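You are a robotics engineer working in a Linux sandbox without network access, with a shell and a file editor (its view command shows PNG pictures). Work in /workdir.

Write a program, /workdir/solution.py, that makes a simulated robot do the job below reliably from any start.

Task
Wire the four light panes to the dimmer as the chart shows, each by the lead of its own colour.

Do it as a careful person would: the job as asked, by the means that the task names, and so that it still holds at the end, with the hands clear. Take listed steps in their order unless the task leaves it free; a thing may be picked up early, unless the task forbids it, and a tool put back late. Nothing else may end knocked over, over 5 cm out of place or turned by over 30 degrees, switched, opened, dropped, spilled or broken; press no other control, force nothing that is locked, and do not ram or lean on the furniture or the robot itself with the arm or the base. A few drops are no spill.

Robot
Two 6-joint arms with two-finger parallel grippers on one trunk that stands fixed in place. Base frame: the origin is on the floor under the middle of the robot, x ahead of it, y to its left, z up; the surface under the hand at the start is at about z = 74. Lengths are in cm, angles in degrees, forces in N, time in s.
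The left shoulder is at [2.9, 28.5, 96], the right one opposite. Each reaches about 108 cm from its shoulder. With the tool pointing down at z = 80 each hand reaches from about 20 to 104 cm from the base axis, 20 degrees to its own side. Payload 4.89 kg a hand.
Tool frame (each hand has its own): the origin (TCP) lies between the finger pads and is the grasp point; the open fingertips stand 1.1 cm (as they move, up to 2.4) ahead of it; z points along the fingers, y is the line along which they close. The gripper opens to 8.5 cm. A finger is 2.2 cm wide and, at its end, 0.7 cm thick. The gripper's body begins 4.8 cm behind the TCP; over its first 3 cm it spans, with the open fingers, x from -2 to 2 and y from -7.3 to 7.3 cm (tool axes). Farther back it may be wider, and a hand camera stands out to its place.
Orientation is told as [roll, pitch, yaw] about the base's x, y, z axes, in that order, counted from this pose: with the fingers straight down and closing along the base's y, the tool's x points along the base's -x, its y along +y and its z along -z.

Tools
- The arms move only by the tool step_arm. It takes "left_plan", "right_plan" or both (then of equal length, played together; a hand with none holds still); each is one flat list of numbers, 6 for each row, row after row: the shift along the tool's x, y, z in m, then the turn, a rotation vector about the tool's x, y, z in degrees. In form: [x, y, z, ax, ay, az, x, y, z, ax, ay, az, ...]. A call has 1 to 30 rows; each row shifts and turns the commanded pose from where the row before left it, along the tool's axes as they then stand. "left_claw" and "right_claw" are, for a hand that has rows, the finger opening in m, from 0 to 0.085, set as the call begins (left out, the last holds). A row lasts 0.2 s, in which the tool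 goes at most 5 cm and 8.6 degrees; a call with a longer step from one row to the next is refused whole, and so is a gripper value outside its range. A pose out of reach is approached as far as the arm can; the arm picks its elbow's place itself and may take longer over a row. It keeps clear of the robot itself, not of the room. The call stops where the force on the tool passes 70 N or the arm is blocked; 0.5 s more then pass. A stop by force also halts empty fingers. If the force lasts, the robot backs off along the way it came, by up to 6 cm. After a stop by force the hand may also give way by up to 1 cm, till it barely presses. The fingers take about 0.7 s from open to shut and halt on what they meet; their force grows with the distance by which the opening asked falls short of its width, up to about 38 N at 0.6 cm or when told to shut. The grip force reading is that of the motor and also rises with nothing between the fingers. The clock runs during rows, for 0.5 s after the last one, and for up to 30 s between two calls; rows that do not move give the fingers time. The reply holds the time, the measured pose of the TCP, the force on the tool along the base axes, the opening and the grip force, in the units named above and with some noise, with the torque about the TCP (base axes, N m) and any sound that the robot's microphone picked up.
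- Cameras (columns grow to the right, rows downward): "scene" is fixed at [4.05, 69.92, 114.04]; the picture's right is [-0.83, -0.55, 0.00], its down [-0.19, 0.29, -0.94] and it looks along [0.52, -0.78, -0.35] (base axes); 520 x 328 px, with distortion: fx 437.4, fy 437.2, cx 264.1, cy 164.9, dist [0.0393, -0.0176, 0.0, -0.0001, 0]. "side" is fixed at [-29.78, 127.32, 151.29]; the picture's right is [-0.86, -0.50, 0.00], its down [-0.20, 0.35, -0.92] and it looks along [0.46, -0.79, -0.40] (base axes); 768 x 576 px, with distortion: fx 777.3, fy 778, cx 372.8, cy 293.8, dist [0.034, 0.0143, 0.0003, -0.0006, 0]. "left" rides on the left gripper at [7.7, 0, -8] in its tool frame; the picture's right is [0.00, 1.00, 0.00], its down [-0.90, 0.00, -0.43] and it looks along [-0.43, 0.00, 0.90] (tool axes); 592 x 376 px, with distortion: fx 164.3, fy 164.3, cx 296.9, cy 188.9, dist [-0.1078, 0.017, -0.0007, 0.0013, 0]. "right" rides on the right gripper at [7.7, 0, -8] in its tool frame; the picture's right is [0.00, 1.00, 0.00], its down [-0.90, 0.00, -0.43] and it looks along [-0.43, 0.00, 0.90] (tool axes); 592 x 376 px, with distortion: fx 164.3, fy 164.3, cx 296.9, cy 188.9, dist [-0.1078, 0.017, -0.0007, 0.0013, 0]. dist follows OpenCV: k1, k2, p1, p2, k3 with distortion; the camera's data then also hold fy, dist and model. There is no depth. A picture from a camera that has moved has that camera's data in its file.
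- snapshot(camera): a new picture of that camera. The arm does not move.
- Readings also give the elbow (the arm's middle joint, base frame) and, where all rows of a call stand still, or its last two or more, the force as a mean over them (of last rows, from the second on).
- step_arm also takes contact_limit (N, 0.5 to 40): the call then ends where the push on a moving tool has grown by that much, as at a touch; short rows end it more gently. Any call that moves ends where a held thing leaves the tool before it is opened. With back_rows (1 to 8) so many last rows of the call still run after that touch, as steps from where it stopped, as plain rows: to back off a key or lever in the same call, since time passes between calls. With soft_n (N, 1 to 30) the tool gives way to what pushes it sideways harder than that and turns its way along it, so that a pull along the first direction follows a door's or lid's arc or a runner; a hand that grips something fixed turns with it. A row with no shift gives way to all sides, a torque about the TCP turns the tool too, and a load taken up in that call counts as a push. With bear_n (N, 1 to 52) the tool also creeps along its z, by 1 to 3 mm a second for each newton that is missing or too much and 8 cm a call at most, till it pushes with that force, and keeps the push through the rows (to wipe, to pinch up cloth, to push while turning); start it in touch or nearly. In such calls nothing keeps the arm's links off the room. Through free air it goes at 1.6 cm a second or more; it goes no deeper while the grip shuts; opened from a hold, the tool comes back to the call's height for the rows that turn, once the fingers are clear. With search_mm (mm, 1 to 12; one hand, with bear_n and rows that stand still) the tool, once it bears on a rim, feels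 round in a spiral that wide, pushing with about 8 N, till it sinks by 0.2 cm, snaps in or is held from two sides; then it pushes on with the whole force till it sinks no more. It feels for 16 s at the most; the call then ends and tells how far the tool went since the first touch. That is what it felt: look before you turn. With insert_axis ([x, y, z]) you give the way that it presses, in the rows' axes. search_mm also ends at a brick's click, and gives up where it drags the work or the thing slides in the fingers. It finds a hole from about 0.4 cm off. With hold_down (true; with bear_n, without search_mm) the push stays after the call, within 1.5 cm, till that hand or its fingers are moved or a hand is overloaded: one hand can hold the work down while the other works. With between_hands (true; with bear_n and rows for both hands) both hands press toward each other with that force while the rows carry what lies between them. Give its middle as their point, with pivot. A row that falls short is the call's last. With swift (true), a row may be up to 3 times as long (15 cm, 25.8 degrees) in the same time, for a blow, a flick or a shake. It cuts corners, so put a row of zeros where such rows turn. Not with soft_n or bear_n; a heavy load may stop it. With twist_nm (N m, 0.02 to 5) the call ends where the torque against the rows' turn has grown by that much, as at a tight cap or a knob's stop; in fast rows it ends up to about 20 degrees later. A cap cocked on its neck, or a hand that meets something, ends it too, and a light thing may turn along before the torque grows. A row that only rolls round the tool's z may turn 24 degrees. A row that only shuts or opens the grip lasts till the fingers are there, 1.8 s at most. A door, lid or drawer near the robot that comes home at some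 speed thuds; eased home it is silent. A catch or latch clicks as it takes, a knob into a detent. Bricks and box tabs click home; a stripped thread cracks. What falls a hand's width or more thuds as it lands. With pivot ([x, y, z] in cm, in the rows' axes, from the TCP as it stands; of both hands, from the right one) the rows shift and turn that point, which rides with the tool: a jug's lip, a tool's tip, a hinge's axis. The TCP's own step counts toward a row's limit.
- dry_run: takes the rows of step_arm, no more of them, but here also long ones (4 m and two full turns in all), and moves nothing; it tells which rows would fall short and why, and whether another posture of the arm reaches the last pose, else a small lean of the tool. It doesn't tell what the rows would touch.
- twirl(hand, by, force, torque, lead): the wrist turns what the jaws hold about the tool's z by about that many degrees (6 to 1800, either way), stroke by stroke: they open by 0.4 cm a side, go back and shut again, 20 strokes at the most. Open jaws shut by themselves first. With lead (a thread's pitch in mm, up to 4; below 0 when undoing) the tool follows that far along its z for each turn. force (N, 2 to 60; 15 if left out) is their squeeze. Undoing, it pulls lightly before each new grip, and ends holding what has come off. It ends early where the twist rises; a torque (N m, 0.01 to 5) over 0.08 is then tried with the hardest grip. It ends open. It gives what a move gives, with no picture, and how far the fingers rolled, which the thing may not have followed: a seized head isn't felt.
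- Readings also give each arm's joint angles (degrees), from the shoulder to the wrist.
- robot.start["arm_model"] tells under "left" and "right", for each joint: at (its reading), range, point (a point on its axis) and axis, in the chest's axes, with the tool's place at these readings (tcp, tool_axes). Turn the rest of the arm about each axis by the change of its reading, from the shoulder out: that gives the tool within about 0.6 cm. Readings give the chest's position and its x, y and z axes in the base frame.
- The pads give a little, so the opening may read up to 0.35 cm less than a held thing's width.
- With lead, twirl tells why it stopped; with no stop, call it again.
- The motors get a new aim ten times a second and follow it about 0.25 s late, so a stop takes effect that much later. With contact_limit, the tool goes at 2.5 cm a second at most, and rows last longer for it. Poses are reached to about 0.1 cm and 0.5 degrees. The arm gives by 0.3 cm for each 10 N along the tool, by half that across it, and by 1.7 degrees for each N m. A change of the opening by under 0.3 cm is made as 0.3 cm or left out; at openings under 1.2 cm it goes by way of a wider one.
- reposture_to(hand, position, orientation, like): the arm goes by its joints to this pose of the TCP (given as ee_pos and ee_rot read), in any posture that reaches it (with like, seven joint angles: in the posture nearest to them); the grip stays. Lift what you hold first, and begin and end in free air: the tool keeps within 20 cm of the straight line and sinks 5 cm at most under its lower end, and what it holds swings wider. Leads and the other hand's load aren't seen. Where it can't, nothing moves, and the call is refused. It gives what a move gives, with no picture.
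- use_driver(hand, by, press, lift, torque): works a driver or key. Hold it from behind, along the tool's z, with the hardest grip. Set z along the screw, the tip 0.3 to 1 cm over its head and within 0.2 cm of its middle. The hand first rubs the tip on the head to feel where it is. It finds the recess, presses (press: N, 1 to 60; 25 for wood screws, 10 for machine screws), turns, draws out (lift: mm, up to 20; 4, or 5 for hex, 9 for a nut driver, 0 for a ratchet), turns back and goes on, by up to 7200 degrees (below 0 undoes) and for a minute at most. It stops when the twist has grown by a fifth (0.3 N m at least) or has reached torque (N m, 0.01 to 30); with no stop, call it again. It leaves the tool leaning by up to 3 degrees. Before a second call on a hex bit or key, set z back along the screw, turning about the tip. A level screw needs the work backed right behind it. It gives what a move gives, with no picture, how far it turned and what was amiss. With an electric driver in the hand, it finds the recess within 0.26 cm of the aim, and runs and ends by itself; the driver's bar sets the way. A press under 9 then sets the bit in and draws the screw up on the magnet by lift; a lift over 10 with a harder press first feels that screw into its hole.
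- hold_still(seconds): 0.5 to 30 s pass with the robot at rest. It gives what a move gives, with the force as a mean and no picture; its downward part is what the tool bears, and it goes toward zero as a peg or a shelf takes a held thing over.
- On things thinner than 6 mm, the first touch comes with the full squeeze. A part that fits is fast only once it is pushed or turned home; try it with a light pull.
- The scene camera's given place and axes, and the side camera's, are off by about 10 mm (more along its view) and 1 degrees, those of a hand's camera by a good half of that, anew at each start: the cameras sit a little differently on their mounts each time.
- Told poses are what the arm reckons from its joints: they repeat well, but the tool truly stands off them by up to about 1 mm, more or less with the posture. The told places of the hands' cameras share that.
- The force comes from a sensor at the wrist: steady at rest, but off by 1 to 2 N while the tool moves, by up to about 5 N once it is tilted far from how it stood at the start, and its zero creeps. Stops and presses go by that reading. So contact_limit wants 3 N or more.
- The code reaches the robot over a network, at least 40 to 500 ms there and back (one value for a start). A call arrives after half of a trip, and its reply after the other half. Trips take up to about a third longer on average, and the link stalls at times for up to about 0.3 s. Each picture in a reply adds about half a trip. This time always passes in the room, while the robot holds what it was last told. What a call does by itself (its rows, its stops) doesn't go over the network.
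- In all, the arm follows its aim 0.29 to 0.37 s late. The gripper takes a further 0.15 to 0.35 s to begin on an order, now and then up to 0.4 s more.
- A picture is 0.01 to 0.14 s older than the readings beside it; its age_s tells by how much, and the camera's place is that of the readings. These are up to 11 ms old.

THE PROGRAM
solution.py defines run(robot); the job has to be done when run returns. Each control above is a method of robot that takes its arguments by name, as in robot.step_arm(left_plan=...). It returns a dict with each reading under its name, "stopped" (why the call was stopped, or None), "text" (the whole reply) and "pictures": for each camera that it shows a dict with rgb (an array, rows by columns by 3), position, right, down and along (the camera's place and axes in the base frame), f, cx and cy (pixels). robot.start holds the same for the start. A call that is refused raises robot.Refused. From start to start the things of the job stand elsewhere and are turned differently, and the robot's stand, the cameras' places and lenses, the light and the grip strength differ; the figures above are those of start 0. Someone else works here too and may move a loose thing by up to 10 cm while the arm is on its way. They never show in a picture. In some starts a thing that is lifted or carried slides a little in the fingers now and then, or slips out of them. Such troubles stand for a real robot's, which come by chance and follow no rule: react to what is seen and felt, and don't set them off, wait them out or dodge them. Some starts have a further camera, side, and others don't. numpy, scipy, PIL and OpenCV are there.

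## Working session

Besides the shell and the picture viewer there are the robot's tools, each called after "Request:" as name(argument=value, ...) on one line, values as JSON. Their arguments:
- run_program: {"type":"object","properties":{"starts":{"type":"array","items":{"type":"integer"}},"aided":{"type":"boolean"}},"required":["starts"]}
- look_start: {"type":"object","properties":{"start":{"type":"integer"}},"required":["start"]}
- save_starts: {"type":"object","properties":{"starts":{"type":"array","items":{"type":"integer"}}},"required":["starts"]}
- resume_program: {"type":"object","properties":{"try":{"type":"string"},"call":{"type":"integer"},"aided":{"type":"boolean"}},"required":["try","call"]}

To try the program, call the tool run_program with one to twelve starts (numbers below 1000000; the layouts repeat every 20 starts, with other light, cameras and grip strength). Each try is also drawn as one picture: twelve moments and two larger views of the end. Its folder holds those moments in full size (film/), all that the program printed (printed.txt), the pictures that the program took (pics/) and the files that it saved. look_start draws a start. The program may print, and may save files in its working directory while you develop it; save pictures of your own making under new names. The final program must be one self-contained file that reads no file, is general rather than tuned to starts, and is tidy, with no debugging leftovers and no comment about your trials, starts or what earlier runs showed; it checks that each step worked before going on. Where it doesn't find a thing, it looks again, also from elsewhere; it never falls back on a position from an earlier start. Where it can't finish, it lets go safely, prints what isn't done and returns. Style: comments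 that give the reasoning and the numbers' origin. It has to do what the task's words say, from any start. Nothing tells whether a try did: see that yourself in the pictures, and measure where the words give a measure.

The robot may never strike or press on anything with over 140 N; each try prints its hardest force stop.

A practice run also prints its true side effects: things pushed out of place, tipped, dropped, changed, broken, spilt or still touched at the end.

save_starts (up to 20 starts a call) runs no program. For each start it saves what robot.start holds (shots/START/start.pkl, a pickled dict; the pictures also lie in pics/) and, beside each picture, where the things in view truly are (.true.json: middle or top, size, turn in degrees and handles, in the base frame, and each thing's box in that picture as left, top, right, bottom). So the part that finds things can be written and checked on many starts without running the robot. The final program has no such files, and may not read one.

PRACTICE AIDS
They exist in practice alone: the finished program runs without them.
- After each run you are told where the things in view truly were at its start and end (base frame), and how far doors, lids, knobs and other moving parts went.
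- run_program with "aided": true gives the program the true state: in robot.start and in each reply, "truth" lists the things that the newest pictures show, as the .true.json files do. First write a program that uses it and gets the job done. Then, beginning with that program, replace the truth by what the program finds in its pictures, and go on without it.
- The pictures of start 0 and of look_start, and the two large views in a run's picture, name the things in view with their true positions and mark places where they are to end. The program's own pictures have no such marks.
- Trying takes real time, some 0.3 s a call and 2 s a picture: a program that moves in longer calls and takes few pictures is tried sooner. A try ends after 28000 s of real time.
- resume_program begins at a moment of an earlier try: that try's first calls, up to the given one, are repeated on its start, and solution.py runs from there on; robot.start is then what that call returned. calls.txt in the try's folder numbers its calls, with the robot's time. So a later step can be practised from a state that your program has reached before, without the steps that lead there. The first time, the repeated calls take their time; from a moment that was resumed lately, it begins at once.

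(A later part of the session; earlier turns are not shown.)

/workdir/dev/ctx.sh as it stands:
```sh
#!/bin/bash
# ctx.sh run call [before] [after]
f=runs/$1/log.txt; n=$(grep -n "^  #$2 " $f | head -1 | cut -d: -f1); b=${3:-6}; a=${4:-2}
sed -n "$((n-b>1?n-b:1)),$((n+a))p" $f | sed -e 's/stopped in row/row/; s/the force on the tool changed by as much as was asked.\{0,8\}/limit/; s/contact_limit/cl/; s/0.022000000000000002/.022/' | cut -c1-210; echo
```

Request:
run_program(starts=[5,7,8,10,14,19], aided=true)

```text
start 5: the program ran to its end; ended at 258 s after 119 calls; force stops 0; side effects: none; picture: runs/022_start5/film.png
truly, at the start (base frame, cm): green lead middle [45.7, -25.3, 74.2]; green plug middle [38.9, -13.3, 74.5], turned -164.0 degrees; green plug middle [42.8, -10.6, 74.5], turned 36.0 degrees; amber lead middle [41.0, 15.0, 74.2]; amber plug middle [31.6, 3.9, 74.5], turned -18.0 degrees; amber plug middle [35.7, 1.5, 74.5], turned -26.0 degrees; red lead middle [52.3, 21.6, 74.2]; red plug middle [49.2, 7.3, 74.5], turned 47.0 degrees; red plug middle [54.0, 7.1, 74.5], turned 0.0 degrees; blue lead middle [23.8, -25.9, 73.9]; blue plug middle [25.8, -11.5, 74.5], turned -18.0 degrees; blue plug middle [30.4, -13.0, 74.5], turned -18.0 degrees; green and amber screen middle [56.1, 24.9, 84.0], turned -67.0 degrees; red and blue screen middle [58.4, -23.4, 83.9], turned -88.0 degrees; dimmer middle [61.0, 0.0, 77.3], turned -90.0 degrees; brass thumb nut middle [60.5, 40.0, 74.7], turned 90.0 degrees
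truly, at the end (base frame, cm): green lead middle [45.7, -25.3, 74.2]; green plug middle [38.9, -13.3, 74.5], turned -164.0 degrees; green plug middle [42.8, -10.6, 74.5], turned 36.0 degrees; amber lead middle [41.0, 15.0, 74.2]; amber plug middle [31.6, 3.9, 74.5], turned -18.0 degrees; amber plug middle [35.7, 1.5, 74.5], turned -26.0 degrees; red lead middle [51.5, 21.6, 74.2]; red plug middle [49.5, 7.3, 74.6], turned 1.0 degrees; red plug middle [54.0, 7.3, 74.6], turned 10.0 degrees; blue lead middle [23.8, -25.9, 73.9]; blue plug middle [25.8, -11.5, 74.5], turned -18.0 degrees; blue plug middle [30.4, -13.0, 74.5], turned -18.0 degrees
Giving up: test ends
Not done: the red lead in dimmer socket 1; the green lead in dimmer socket 2; the blue lead in dimmer socket 3; the amber lead in dimmer socket 4; the red lead in its pane's socket; the blue lead in its pane's socket; the green lead in its pane's socket; the amber lead in its pane's socket.
calls 119 real 212

start 7: the program ran to its end; ended at 289 s after 119 calls; force stops 0; side effects: none; picture: runs/022_start7/film.png
truly, at the start (base frame, cm): green lead middle [35.0, -25.4, 74.3]; green plug middle [39.4, -11.8, 74.5], turned 160.0 degrees; green plug middle [43.9, -13.5, 74.5], turned 145.0 degrees; amber lead middle [25.5, 28.4, 74.2]; amber plug middle [28.0, 14.0, 74.5], turned -161.0 degrees; amber plug middle [32.5, 15.7, 74.5], turned -161.0 degrees; red lead middle [52.7, 18.1, 74.2]; red plug middle [46.5, 5.0, 74.5], turned -2.0 degrees; red plug middle [51.1, 3.6, 74.5], turned -12.0 degrees; blue lead middle [33.3, -18.5, 74.2]; blue plug middle [30.8, -3.6, 74.5], turned 175.0 degrees; blue plug middle [35.5, -4.7, 74.5], turned 0.0 degrees; green and amber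 screen middle [57.0, 22.8, 84.0], turned -79.0 degrees; red and blue screen middle [53.1, -23.7, 83.9], turned -91.0 degrees; wiring chart middle [78.8, -8.1, 91.3], turned -79.0 degrees; dimmer middle [59.2, -1.0, 77.3], turned -95.0 degrees
truly, at the end (base frame, cm): green lead middle [35.0, -25.4, 74.3]; green plug middle [39.4, -11.8, 74.5], turned 160.0 degrees; green plug middle [43.9, -13.5, 74.5], turned 145.0 degrees; amber lead middle [25.5, 28.4, 74.2]; amber plug middle [28.0, 14.0, 74.5], turned -161.0 degrees; amber plug middle [32.5, 15.7, 74.5], turned -161.0 degrees; red lead middle [54.2, 17.5, 74.2]; red plug middle [46.3, 5.1, 74.5], turned 163.0 degrees; red plug middle [50.8, 4.0, 74.6], turned -53.0 degrees; blue lead middle [33.3, -18.5, 74.2]; blue plug middle [30.8, -3.6, 74.5], turned 175.0 degrees; blue plug middle [35.5, -4.7, 74.5], turned 0.0 degrees
Giving up: test ends
Not done: the red lead in dimmer socket 1; the green lead in dimmer socket 2; the blue lead in dimmer socket 3; the amber lead in dimmer socket 4; the red lead in its pane's socket; the blue lead in its pane's socket; the green lead in its pane's socket; the amber lead in its pane's socket.
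calls 119 real 226

start 8: the program ran to its end; ended at 255 s after 119 calls; force stops 0; side effects: none; picture: runs/022_start8/film.png
truly, at the start (base frame, cm): green lead middle [36.8, -25.4, 74.4]; green plug middle [42.1, -12.0, 74.5], turned 156.0 degrees; green plug middle [45.9, -14.2, 74.6], turned -25.0 degrees; amber lead middle [50.8, 10.0, 74.2]; amber plug middle [41.1, -0.9, 74.5], turned -26.0 degrees; amber plug middle [45.2, -3.4, 74.5], turned -28.0 degrees; red lead middle [41.3, 28.6, 74.2]; red plug middle [40.6, 14.1, 74.5], turned 21.0 degrees; red plug middle [45.4, 14.6, 74.5], turned 13.0 degrees; blue lead middle [35.6, -26.7, 74.3]; blue plug middle [27.0, -14.8, 74.5], turned 117.0 degrees; blue plug middle [31.3, -13.1, 74.5], turned 22.0 degrees; green and amber screen middle [56.6, 24.1, 84.0], turned -77.0 degrees; red and blue screen middle [60.4, -24.5, 83.9], turned -91.0 degrees; wiring chart middle [78.1, -10.1, 91.3], turned -88.0 degrees; brass thumb nut middle [60.5, 40.0, 74.7], turned 90.0 degrees
truly, at the end (base frame, cm): green lead middle [36.8, -25.4, 74.4]; green plug middle [42.1, -12.0, 74.5], turned 156.0 degrees; green plug middle [45.9, -14.2, 74.6], turned -25.0 degrees; amber lead middle [50.4, 10.2, 74.2]; amber plug middle [41.3, -1.0, 74.5], turned -15.0 degrees; amber plug middle [45.2, -3.5, 74.6], turned -28.0 degrees; red lead middle [41.3, 28.6, 74.2]; red plug middle [40.6, 14.1, 74.5], turned 21.0 degrees; red plug middle [45.4, 14.6, 74.5], turned 13.0 degrees; blue lead middle [35.6, -26.7, 74.3]; blue plug middle [27.0, -14.8, 74.5], turned 117.0 degrees; blue plug middle [31.3, -13.1, 74.5], turned 22.0 degrees
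Giving up: test ends
Not done: the red lead in dimmer socket 1; the green lead in dimmer socket 2; the blue lead in dimmer socket 3; the amber lead in dimmer socket 4; the red lead in its pane's socket; the blue lead in its pane's socket; the green lead in its pane's socket; the amber lead in its pane's socket.
calls 119 real 213

start 10: the program ran to its end; ended at 221 s after 94 calls; force stops 0; side effects: none; picture: runs/022_start10/film.png
truly, at the start (base frame, cm): green lead middle [44.1, -24.3, 74.2]; green plug middle [39.0, -10.7, 74.5], turned 167.0 degrees; green plug middle [43.7, -9.8, 74.5], turned -172.0 degrees; amber lead middle [24.6, 15.1, 74.1]; amber plug middle [25.7, 0.9, 74.5], turned -167.0 degrees; amber plug middle [31.3, 1.7, 74.5], turned -162.0 degrees; red lead middle [41.5, 16.0, 74.2]; red plug middle [41.2, 1.4, 74.5], turned 22.0 degrees; red plug middle [45.9, 2.1, 74.5], turned 14.0 degrees; blue lead middle [31.3, -26.5, 74.2]; blue plug middle [30.2, -12.0, 74.5], turned 146.0 degrees; blue plug middle [35.0, -12.5, 74.5], turned -2.0 degrees; red and blue screen middle [56.4, -26.3, 84.0], turned -116.0 degrees; green and amber screen middle [61.0, 24.0, 83.9], turned -90.0 degrees; wiring chart middle [74.5, -8.3, 91.3], turned -92.0 degrees; dimmer middle [59.4, -0.4, 77.3], turned -85.0 degrees
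truly, at the end (base frame, cm): green lead middle [43.7, -24.6, 74.2]; green plug middle [39.0, -10.8, 74.5], turned -175.0 degrees; green plug middle [43.8, -10.2, 74.6], turned -172.0 degrees; amber lead middle [24.6, 15.1, 74.1]; amber plug middle [25.7, 0.9, 74.5], turned -167.0 degrees; amber plug middle [31.3, 1.7, 74.5], turned -162.0 degrees; red lead middle [41.5, 16.0, 74.2]; red plug middle [41.2, 1.4, 74.5], turned 22.0 degrees; red plug middle [45.9, 2.1, 74.5], turned 14.0 degrees; blue lead middle [31.3, -26.5, 74.2]; blue plug middle [30.2, -12.0, 74.5], turned 146.0 degrees; blue plug middle [35.0, -12.5, 74.5], turned -2.0 degrees
Giving up: test ends
Not done: the red lead in dimmer socket 1; the green lead in dimmer socket 2; the blue lead in dimmer socket 3; the amber lead in dimmer socket 4; the red lead in its pane's socket; the blue lead in its pane's socket; the green lead in its pane's socket; the amber lead in its pane's socket.
calls 94 real 170

start 14: the program ran to its end; ended at 259 s after 119 calls; force stops 0; side effects: none; picture: runs/022_start14/film.png
truly, at the start (base frame, cm): green lead middle [50.9, -23.6, 74.2]; green plug middle [42.8, -11.5, 74.5], turned 71.0 degrees; green plug middle [47.2, -9.5, 74.5], turned 27.0 degrees; amber lead middle [38.3, 15.4, 74.2]; amber plug middle [35.7, 1.1, 74.5], turned 12.0 degrees; amber plug middle [40.5, 1.0, 74.5], turned 4.0 degrees; red lead middle [50.5, 15.6, 74.2]; red plug middle [50.1, 1.1, 74.5], turned 27.0 degrees; red plug middle [54.9, 1.8, 74.5], turned 14.0 degrees; blue lead middle [34.1, -28.9, 74.2]; blue plug middle [32.8, -14.4, 74.5], turned 147.0 degrees; blue plug middle [37.6, -14.8, 74.5], turned -1.0 degrees; red and blue screen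 middle [60.3, -23.1, 84.0], turned -86.0 degrees; green and amber screen middle [65.3, 23.9, 83.9], turned -88.0 degrees; dimmer middle [64.7, 0.0, 77.3], turned -87.0 degrees; brass thumb nut middle [60.0, 43.0, 74.7], turned 90.0 degrees
truly, at the end (base frame, cm): green lead middle [51.2, -23.6, 74.2]; green plug middle [42.8, -11.5, 74.6], turned 31.0 degrees; green plug middle [47.1, -9.7, 74.5], turned 30.0 degrees; amber lead middle [38.3, 15.4, 74.2]; amber plug middle [35.7, 1.1, 74.5], turned 12.0 degrees; amber plug middle [40.5, 1.0, 74.5], turned 4.0 degrees; red lead middle [50.5, 15.6, 74.2]; red plug middle [50.1, 1.1, 74.5], turned 27.0 degrees; red plug middle [54.9, 1.8, 74.5], turned 14.0 degrees; blue lead middle [34.1, -28.9, 74.2]; blue plug middle [32.8, -14.4, 74.5], turned 147.0 degrees; blue plug middle [37.6, -14.8, 74.5], turned -1.0 degrees
Giving up: test ends
Not done: the red lead in dimmer socket 1; the green lead in dimmer socket 2; the blue lead in dimmer socket 3; the amber lead in dimmer socket 4; the red lead in its pane's socket; the blue lead in its pane's socket; the green lead in its pane's socket; the amber lead in its pane's socket.
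calls 119 real 215

start 19: the program ran to its end; ended at 439 s after 198 calls; force stops 0; side effects: none; picture: runs/022_start19/film.png
truly, at the start (base frame, cm): green lead middle [37.5, -31.9, 74.2]; green plug middle [38.9, -17.4, 74.5], turned 130.0 degrees; green plug middle [43.5, -18.6, 74.5], turned -11.0 degrees; amber lead middle [49.6, 2.8, 74.2]; amber plug middle [38.9, -7.0, 74.5], turned -34.0 degrees; amber plug middle [42.6, -9.9, 74.5], turned 141.0 degrees; red lead middle [52.7, 25.1, 74.2]; red plug middle [43.7, 13.6, 74.5], turned -23.0 degrees; red plug middle [47.9, 11.3, 74.5], turned 149.0 degrees; blue lead middle [30.0, -21.1, 74.2]; blue plug middle [28.4, -6.6, 74.5], turned 148.0 degrees; blue plug middle [33.2, -6.9, 74.5], turned 0.0 degrees; green and amber screen middle [59.0, 18.4, 84.0], turned -91.0 degrees; red and blue screen middle [59.2, -28.3, 83.9], turned -90.0 degrees; dimmer middle [58.8, -5.1, 77.4], turned -84.0 degrees; brass thumb nut middle [60.5, 35.0, 74.7], turned 90.0 degrees
truly, at the end (base frame, cm): green lead middle [37.5, -31.9, 74.2]; green plug middle [38.9, -17.4, 74.5], turned 130.0 degrees; green plug middle [43.5, -18.6, 74.5], turned -11.0 degrees; amber lead middle [48.1, 0.1, 74.7]; amber plug middle [37.3, -6.0, 74.6], turned 156.0 degrees; amber plug middle [41.5, -11.9, 74.5], turned -78.0 degrees; red lead middle [52.6, 25.2, 74.2]; red plug middle [43.7, 13.6, 74.6], turned 142.0 degrees; red plug middle [48.2, 11.3, 74.6], turned -10.0 degrees; blue lead middle [30.0, -21.1, 74.2]; blue plug middle [28.4, -6.6, 74.5], turned 148.0 degrees; blue plug middle [33.2, -6.9, 74.5], turned 0.0 degrees
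#129 carry: a cord holds the hand back
#181 carry: a cord holds the hand back
Giving up: test ends
Not done: the red lead in dimmer socket 1; the green lead in dimmer socket 2; the blue lead in dimmer socket 3; the amber lead in dimmer socket 4; the red lead in its pane's socket; the blue lead in its pane's socket; the green lead in its pane's socket; the amber lead in its pane's socket.
calls 198 real 370
```

```bash
cd /workdir; awk '/^> draw_out/{f=1} f{print; n++} n>34{exit}' runs/022_start10/log.txt | cut -c1-190; grep -h -A5 "^> lift_screen" runs/022_start{5,19}/log.txt | grep " g1\.[2-9]" | cut -c1-150; dev/ctx.sh 022_start19 129 3 8 | cut -c1-170
```

```text
> draw_out (Box(red [52.29,-24.34,78.28] -25.9 []) green [48.3,-31.7,74.2])
> take (Grasp(left green [43.76,-10.13] h100 s0.95 to=None [43.76,-10.13,76.47] [0,0,-80] o2.2))
  #43 t88/62 R 11r [36.12,-37.93,118.00] [0.0,0.2,0.2] F[0.3,0.1,0.1] g0.0 {'right_claw': 0.0} 
  #44 t91/64 L 12r [43.74,-10.17,84.97] [-0.2,0.3,-79.2] F[0.2,-0.1,-0.2] g2.24 {'left_claw': 0.022} 
  #45 snap left
< aim Grasp(left green [43.76,-10.13] h102 s0.96 to=None [43.76,-10.13,76.47] [0,0,-80] o2.2) 
  #46 t96/67 L 3r [43.68,-10.11,77.31] [-0.1,0.0,-79.6] F[0.4,0.1,0.1] g2.24 {'cl': 6} 
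  #47 t98/68 L 5r [43.78,-10.17,76.44] [-0.1,0.0,-79.6] F[0.4,-0.2,-0.1] g2.24 {'cl': 4} 
  #48 t100/69 L 1r [43.78,-10.17,76.46] [-0.1,0.0,-79.6] F[1.1,-0.1,0.7] g1.09 {'left_claw': 0.0} 
> lift_screen (right [57.96,-27.09,93.81][0,0,64])
  #49 t103/71 R 11r [58.08,-27.18,98.97] [-0.2,0.2,63.7] F[-0.7,0.1,0.1] g4.56 {'right_claw': 0.045} 
  #50 t106/74 R 3r [57.96,-27.05,93.87] [0.3,0.0,64.2] F[0.1,0.5,0.6] g4.56 {'cl': 5} 
  #51 t108/75 R 1r [57.97,-27.03,93.89] [0.1,-0.3,64.2] F[1.9,1.4,0.7] g1.4 {'right_claw': 0.0} 
  #52 t110/77 R 7r [57.97,-27.16,95.11] [-0.1,0.1,64.2] F[0.0,0.1,-12.6] g1.4  
> put_down ([48.3,-31.7,74.2])
  #53 t120/89 L 9r [43.82,-10.18,77.67] [0.5,-0.2,-79.6] F[-0.1,-0.1,-0.3] g1.09 {'cl': 4.5} 
  #54 t122/92 L 6r [43.75,-10.17,76.56] [-0.2,0.1,-79.7] F[0.6,-0.1,0.0] g1.09 {'cl': 4} 
  #55 t123/93 L 1r [43.77,-10.18,76.55] [-0.2,0.1,-79.7] F[0.5,-0.2,0.0] g2.24 {'left_claw': 0.022} 
> release_screen ()
  #56 t126/95 R 10r [57.98,-27.13,94.20] [0.0,0.2,64.2] F[0.4,0.4,-12.2] g1.4 {'cl': 5} STOP row 7 (right hand): limit
  #57 t127/96 R 1r [57.99,-27.13,94.22] [-0.1,0.1,64.2] F[0.2,0.2,0.3] g4.48 {'right_claw': 0.045} 
  #58 t129/97 R 4r [57.95,-27.12,98.94] [-0.1,0.1,64.2] F[0.4,0.2,0.2] g4.48  
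  #59 t131/98 L 3r [43.71,-10.13,85.02] [-0.2,0.1,-79.7] F[0.1,0.1,0.0] g2.24  
> look_over ((47 14 24))
  #60 t135/100 L 17r [38.90,13.11,90.99] [0.1,-39.9,-0.1] F[2.1,0.6,-0.4] g8.51 {'left_claw': 0.085} 
  #61 t139/102 R 16r [38.81,-14.86,91.08] [0.0,-40.1,-0.2] F[0.7,1.9,-0.7] g8.48 {'right_claw': 0.085} 
  #62 snap left
  #63 snap right
< follow_box True Box(white [54.81,-0.84,78.25] 4.9 [])
< follow_box True Box(red [52.86,-24.86,78.34] -25.7 [])
< follow_box True Box(green [56.38,23.93,78.27] -0.2 [])
  #64 t144/107 L 8r [47.00,13.22,98.03] [-0.1,0.0,0.0] F[0.4,-0.2,0.0] g8.51 {'left_claw': 0.085} 
  #65 t147/108 R 8r [46.99,-14.81,97.94] [-0.2,0.1,0.1] F[0.1,0.4,0.1] g8.48 {'right_claw': 0.085} 
  #66 snap left
  #67 snap right
  #51 t94/71 L 1r [57.79,25.62,93.88] [-0.2,0.0,-67.7] F[-0.8,0.6,1.3] g1.4 {'left_claw': 0.0} 
  #52 t96/75 L 7r [57.84,25.54,95.25] [0.3,-0.1,-68.3] F[-1.0,0.3,-12.4] g1.4  
  #76 t154/125 L 1r [58.46,25.82,93.94] [-0.3,-0.1,-68.6] F[-0.4,-2.5,0.3] g1.4 {'left_claw': 0.0} 
  #77 t157/128 L 7r [58.42,25.83,95.31] [0.6,0.0,-69.0] F[-0.3,-0.2,-12.8] g1.4  
  #101 t215/176 L 1r [59.13,26.14,94.01] [-0.3,0.0,-69.4] F[-0.7,-0.9,1.1] g1.4 {'left_claw': 0.0} 
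  #102 t217/178 L 7r [59.19,26.14,95.33] [0.2,0.2,-70.0] F[-1.3,0.5,-12.8] g1.4  
  #51 t94/70 L 1r [60.58,18.26,93.90] [0.2,0.1,-91.4] F[1.5,0.3,3.0] g1.4 {'left_claw': 0.0} 
  #52 t96/73 L 7r [60.62,18.30,95.24] [-0.2,0.0,-91.4] F[-0.3,0.1,-12.0] g1.4  
  #76 t155/126 L 1r [60.78,18.31,93.91] [0.2,0.0,-91.4] F[1.9,0.0,0.6] g1.4 {'left_claw': 0.0} 
  #77 t157/129 L 7r [60.78,18.34,94.85] [0.2,-0.1,-91.5] F[-0.2,0.4,-12.4] g1.4  
  #101 t216/177 L 1r [61.09,18.34,93.91] [0.2,0.2,-91.4] F[1.4,0.0,1.6] g1.4 {'left_claw': 0.0} 
  #102 t218/180 L 7r [61.00,18.38,94.72] [0.1,-0.4,-91.4] F[0.3,-0.2,-12.4] g1.4  
  #126 t275/225 L 1r [61.84,18.33,93.92] [-0.6,-0.1,-90.7] F[-1.5,-0.6,0.6] g1.4 {'left_claw': 0.0} 
  #127 t278/228 L 7r [61.87,18.38,95.22] [0.8,0.1,-89.8] F[0.6,0.4,-12.3] g1.4  
  #153 t336/277 L 1r [62.83,18.42,93.87] [-0.5,0.2,-89.7] F[-1.6,-0.8,0.9] g1.4 {'left_claw': 0.0} 
  #154 t338/279 L 7r [62.82,18.49,94.76] [0.1,0.0,-89.2] F[-2.7,0.0,-13.1] g1.4  
  #178 t395/325 L 1r [62.78,18.23,93.85] [-0.2,-0.1,-89.8] F[0.7,0.0,0.9] g1.4 {'left_claw': 0.0} 
  #179 t397/328 L 7r [62.73,18.31,95.23] [0.1,0.0,-90.1] F[-0.9,0.0,-12.7] g1.4  
  #127 t278/228 L 7r [61.87,18.38,95.22] [0.8,0.1,-89.8] F[0.6,0.4,-12.3] g1.4  
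> put_down ([55.1,11.8,74.2])
  #128 t282/234 R 9r [42.86,-9.72,79.42] [0.0,0.3,52.5] F[1.0,1.1,-0.9] g1.08 {'cl': 4.5} STOP row 3 (right hand): limit
  #129 t283/236 R 3r [42.79,-9.83,84.90] [-0.3,0.0,52.5] F[2.1,2.8,-3.0] g1.08  
! TROUBLE in carry : a cord holds the hand back
  #130 t287/242 R 6r [42.81,-9.83,77.77] [-0.3,0.0,52.5] F[-0.2,0.6,-0.3] g1.08 {'cl': 4.5} 
  #131 t289/244 R 7r [42.83,-9.82,76.63] [0.4,0.1,52.5] F[-0.2,-0.5,0.0] g1.08 {'cl': 4} 
  #132 t291/246 R 1r [42.85,-9.82,76.53] [0.4,0.1,52.5] F[0.0,-0.2,-0.2] g2.16 {'right_claw': 0.022} 
> release_screen ()
  #133 t293/250 L 11r [61.99,18.38,94.17] [0.7,0.2,-89.8] F[0.2,0.5,-11.3] g1.4 {'cl': 5} STOP row 9 (left hand): limit
  #134 t295/252 L 1r [61.89,18.34,94.18] [0.7,0.2,-89.8] F[0.1,0.4,0.4] g4.46 {'left_claw': 0.045} 
  #135 t296/252 L 4r [61.84,18.35,98.96] [0.8,0.2,-89.8] F[0.1,0.4,0.0] g4.46  
```

```bash
cd /workdir; grep -h "follow_box\|^> draw_out\|^> take" runs/022_start19/log.txt | grep -v "Box(red" | cut -c1-130; dev/ctx.sh 022_start19 181 2 4 | cut -c1-170; cat dev/pic.py | head -20; grep "snap left" runs/022_start19/log.txt | tr -d '\n' | sed 's/snap left//g'
```

```text
< follow_box True Box(white [54.36,-5.59,78.24] 5.9 [])
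< follow_box True Box(green [54.30,18.43,78.32] -1.4 [])
> draw_out (Box(green [54.30,18.43,78.32] -1.4 []) red [54.0,21.8,74.2])
> take (Grasp(right red [48.01,11.65] h-118 s0.95 to=None [47.48,10.68,76.47] [0,0,62] o2.2))
< follow_box True Box(white [54.37,-5.58,78.22] 6.0 [])
< follow_box True Box(green [54.51,18.46,78.33] -1.4 [])
> draw_out (Box(green [54.51,18.46,78.33] -1.4 []) amber [53.9,11.6,74.2])
> take (Grasp(right amber [39.02,-6.81] h-128 s0.96 to=None [39.02,-6.81,76.47] [0,0,52] o2.2))
< follow_box True Box(white [54.38,-5.58,78.21] 6.0 [])
< follow_box True Box(green [54.76,18.49,78.30] -1.5 [])
> draw_out (Box(green [54.76,18.49,78.30] -1.5 []) red [54.5,22.4,74.2])
> take (Grasp(right red [43.81,13.93] h-118 s0.94 to=None [43.81,13.93,76.47] [0,0,62] o2.2))
< follow_box True Box(white [54.33,-5.58,78.24] 5.9 [])
< follow_box True Box(green [55.56,18.36,78.32] -0.3 [])
> draw_out (Box(green [55.56,18.36,78.32] -0.3 []) amber [55.1,11.8,74.2])
> take (Grasp(right amber [42.77,-9.76] h-128 s0.97 to=None [42.77,-9.76,76.47] [0,0,52] o2.2))
< follow_box True Box(white [53.25,-7.08,78.25] 14.8 [])
< follow_box True Box(green [56.52,18.32,78.30] 0.8 [])
> draw_out (Box(green [56.52,18.32,78.30] 0.8 []) red [56.0,25.5,74.2])
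> take (Grasp(right red [48.15,11.65] h-118 s0.94 to=None [48.62,12.53,76.47] [0,0,62] o2.2))
< follow_box True Box(white [53.28,-7.08,78.22] 14.7 [])
< follow_box True Box(green [56.46,18.28,78.30] -0.0 [])
> draw_out (Box(green [56.46,18.28,78.30] -0.0 []) amber [56.1,8.7,74.2])
> take (Grasp(right amber [41.89,-11.21] h-142 s0.96 to=None [41.02,-11.88,76.47] [0,0,38] o2.2))
< follow_box True Box(white [52.59,-8.35,78.21] 21.8 [])
< follow_box True Box(green [56.40,18.39,78.29] -1.1 [])
> put_down ([56.1,8.7,74.2])
  #180 t402/335 R 9r [41.09,-11.79,82.56] [0.0,-0.3,37.8] F[0.3,2.6,-1.6] g1.08 {'cl': 4.5} STOP row 5 (right hand): limit
  #181 t403/338 R 3r [40.94,-11.93,81.56] [0.1,0.0,37.7] F[-0.4,0.5,-0.3] g1.08  
! TROUBLE in carry : a cord holds the hand back
  #182 t409/347 R 7r [41.08,-11.86,77.69] [0.1,0.0,37.7] F[0.0,-0.4,-0.2] g1.08 {'cl': 4.5} 
  #183 t411/350 R 6r [41.02,-11.86,76.59] [0.1,0.0,37.2] F[-0.6,0.0,-0.5] g1.08 {'cl': 4} 
  #184 t412/351 R 1r [41.03,-11.86,76.57] [0.1,0.0,37.2] F[-0.3,0.0,-0.6] g2.16 {'right_claw': 0.022} 

# pic.py run scale cols call...: tiles the pictures of these calls (upper part), enlarged
import sys,re,glob,os,cv2,numpy as np
run=sys.argv[1]; sc=float(sys.argv[2]); cols=int(sys.argv[3])
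fs=[f for f in sorted(glob.glob(f'/workdir/runs/{run}/pics/*.png'),key=lambda f:int(os.path.basename(f).split('_')[0])) if not os.path.basename(f).startswith('000') and ('left' in f or 'right' in f)]
calls=[int(m.group(1)) for m in re.finditer(r'#(\d+) snap',open(f'/workdir/runs/{run}/log.txt').read())]
assert len(fs)==len(calls),(len(fs),len(calls))
T=[]
for a in sys.argv[4:]:
    c=int(a.rstrip('c')); k=int(np.argmin(np.abs(np.array(calls)-c))); im=cv2.imread(fs[k])
    im=cv2.resize(im[100:250,197:397],None,fx=sc*2.96,fy=sc*2.96*260/444,interpolation=cv2.INTER_CUBIC) if a.endswith('cc') else cv2.resize(im[95:225,149:445],None,fx=2*sc,fy=2*sc,interpolation=cv2.INTER_CUBIC) if a.endswith('c') else cv2.resize(im[:260],None,fx=sc,fy=sc,interpolation=cv2.INTER_CUBIC)
    cv2.putText(im,f'#{calls[k]}',(3,14),0,.5,(0,255,255),1); T.append(im)
T+=[T[0]*0]*(-len(T)%cols)
cv2.imwrite('/tmp/a.png',np.vstack([np.hstack(T[i:i+cols]) for i in range(0,len(T),cols)]))
  #4   #8   #12   #14   #16   #18   #20   #34   #37   #41   #62   #66   #87   #91   #112   #116   #139   #143   #164   #168   #191   #195 
```

```bash
cd /workdir; python dev/pic.py 022_start19 1.3 2 37 41 112 116 139 143 191 195
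```

```text
(no output)
```

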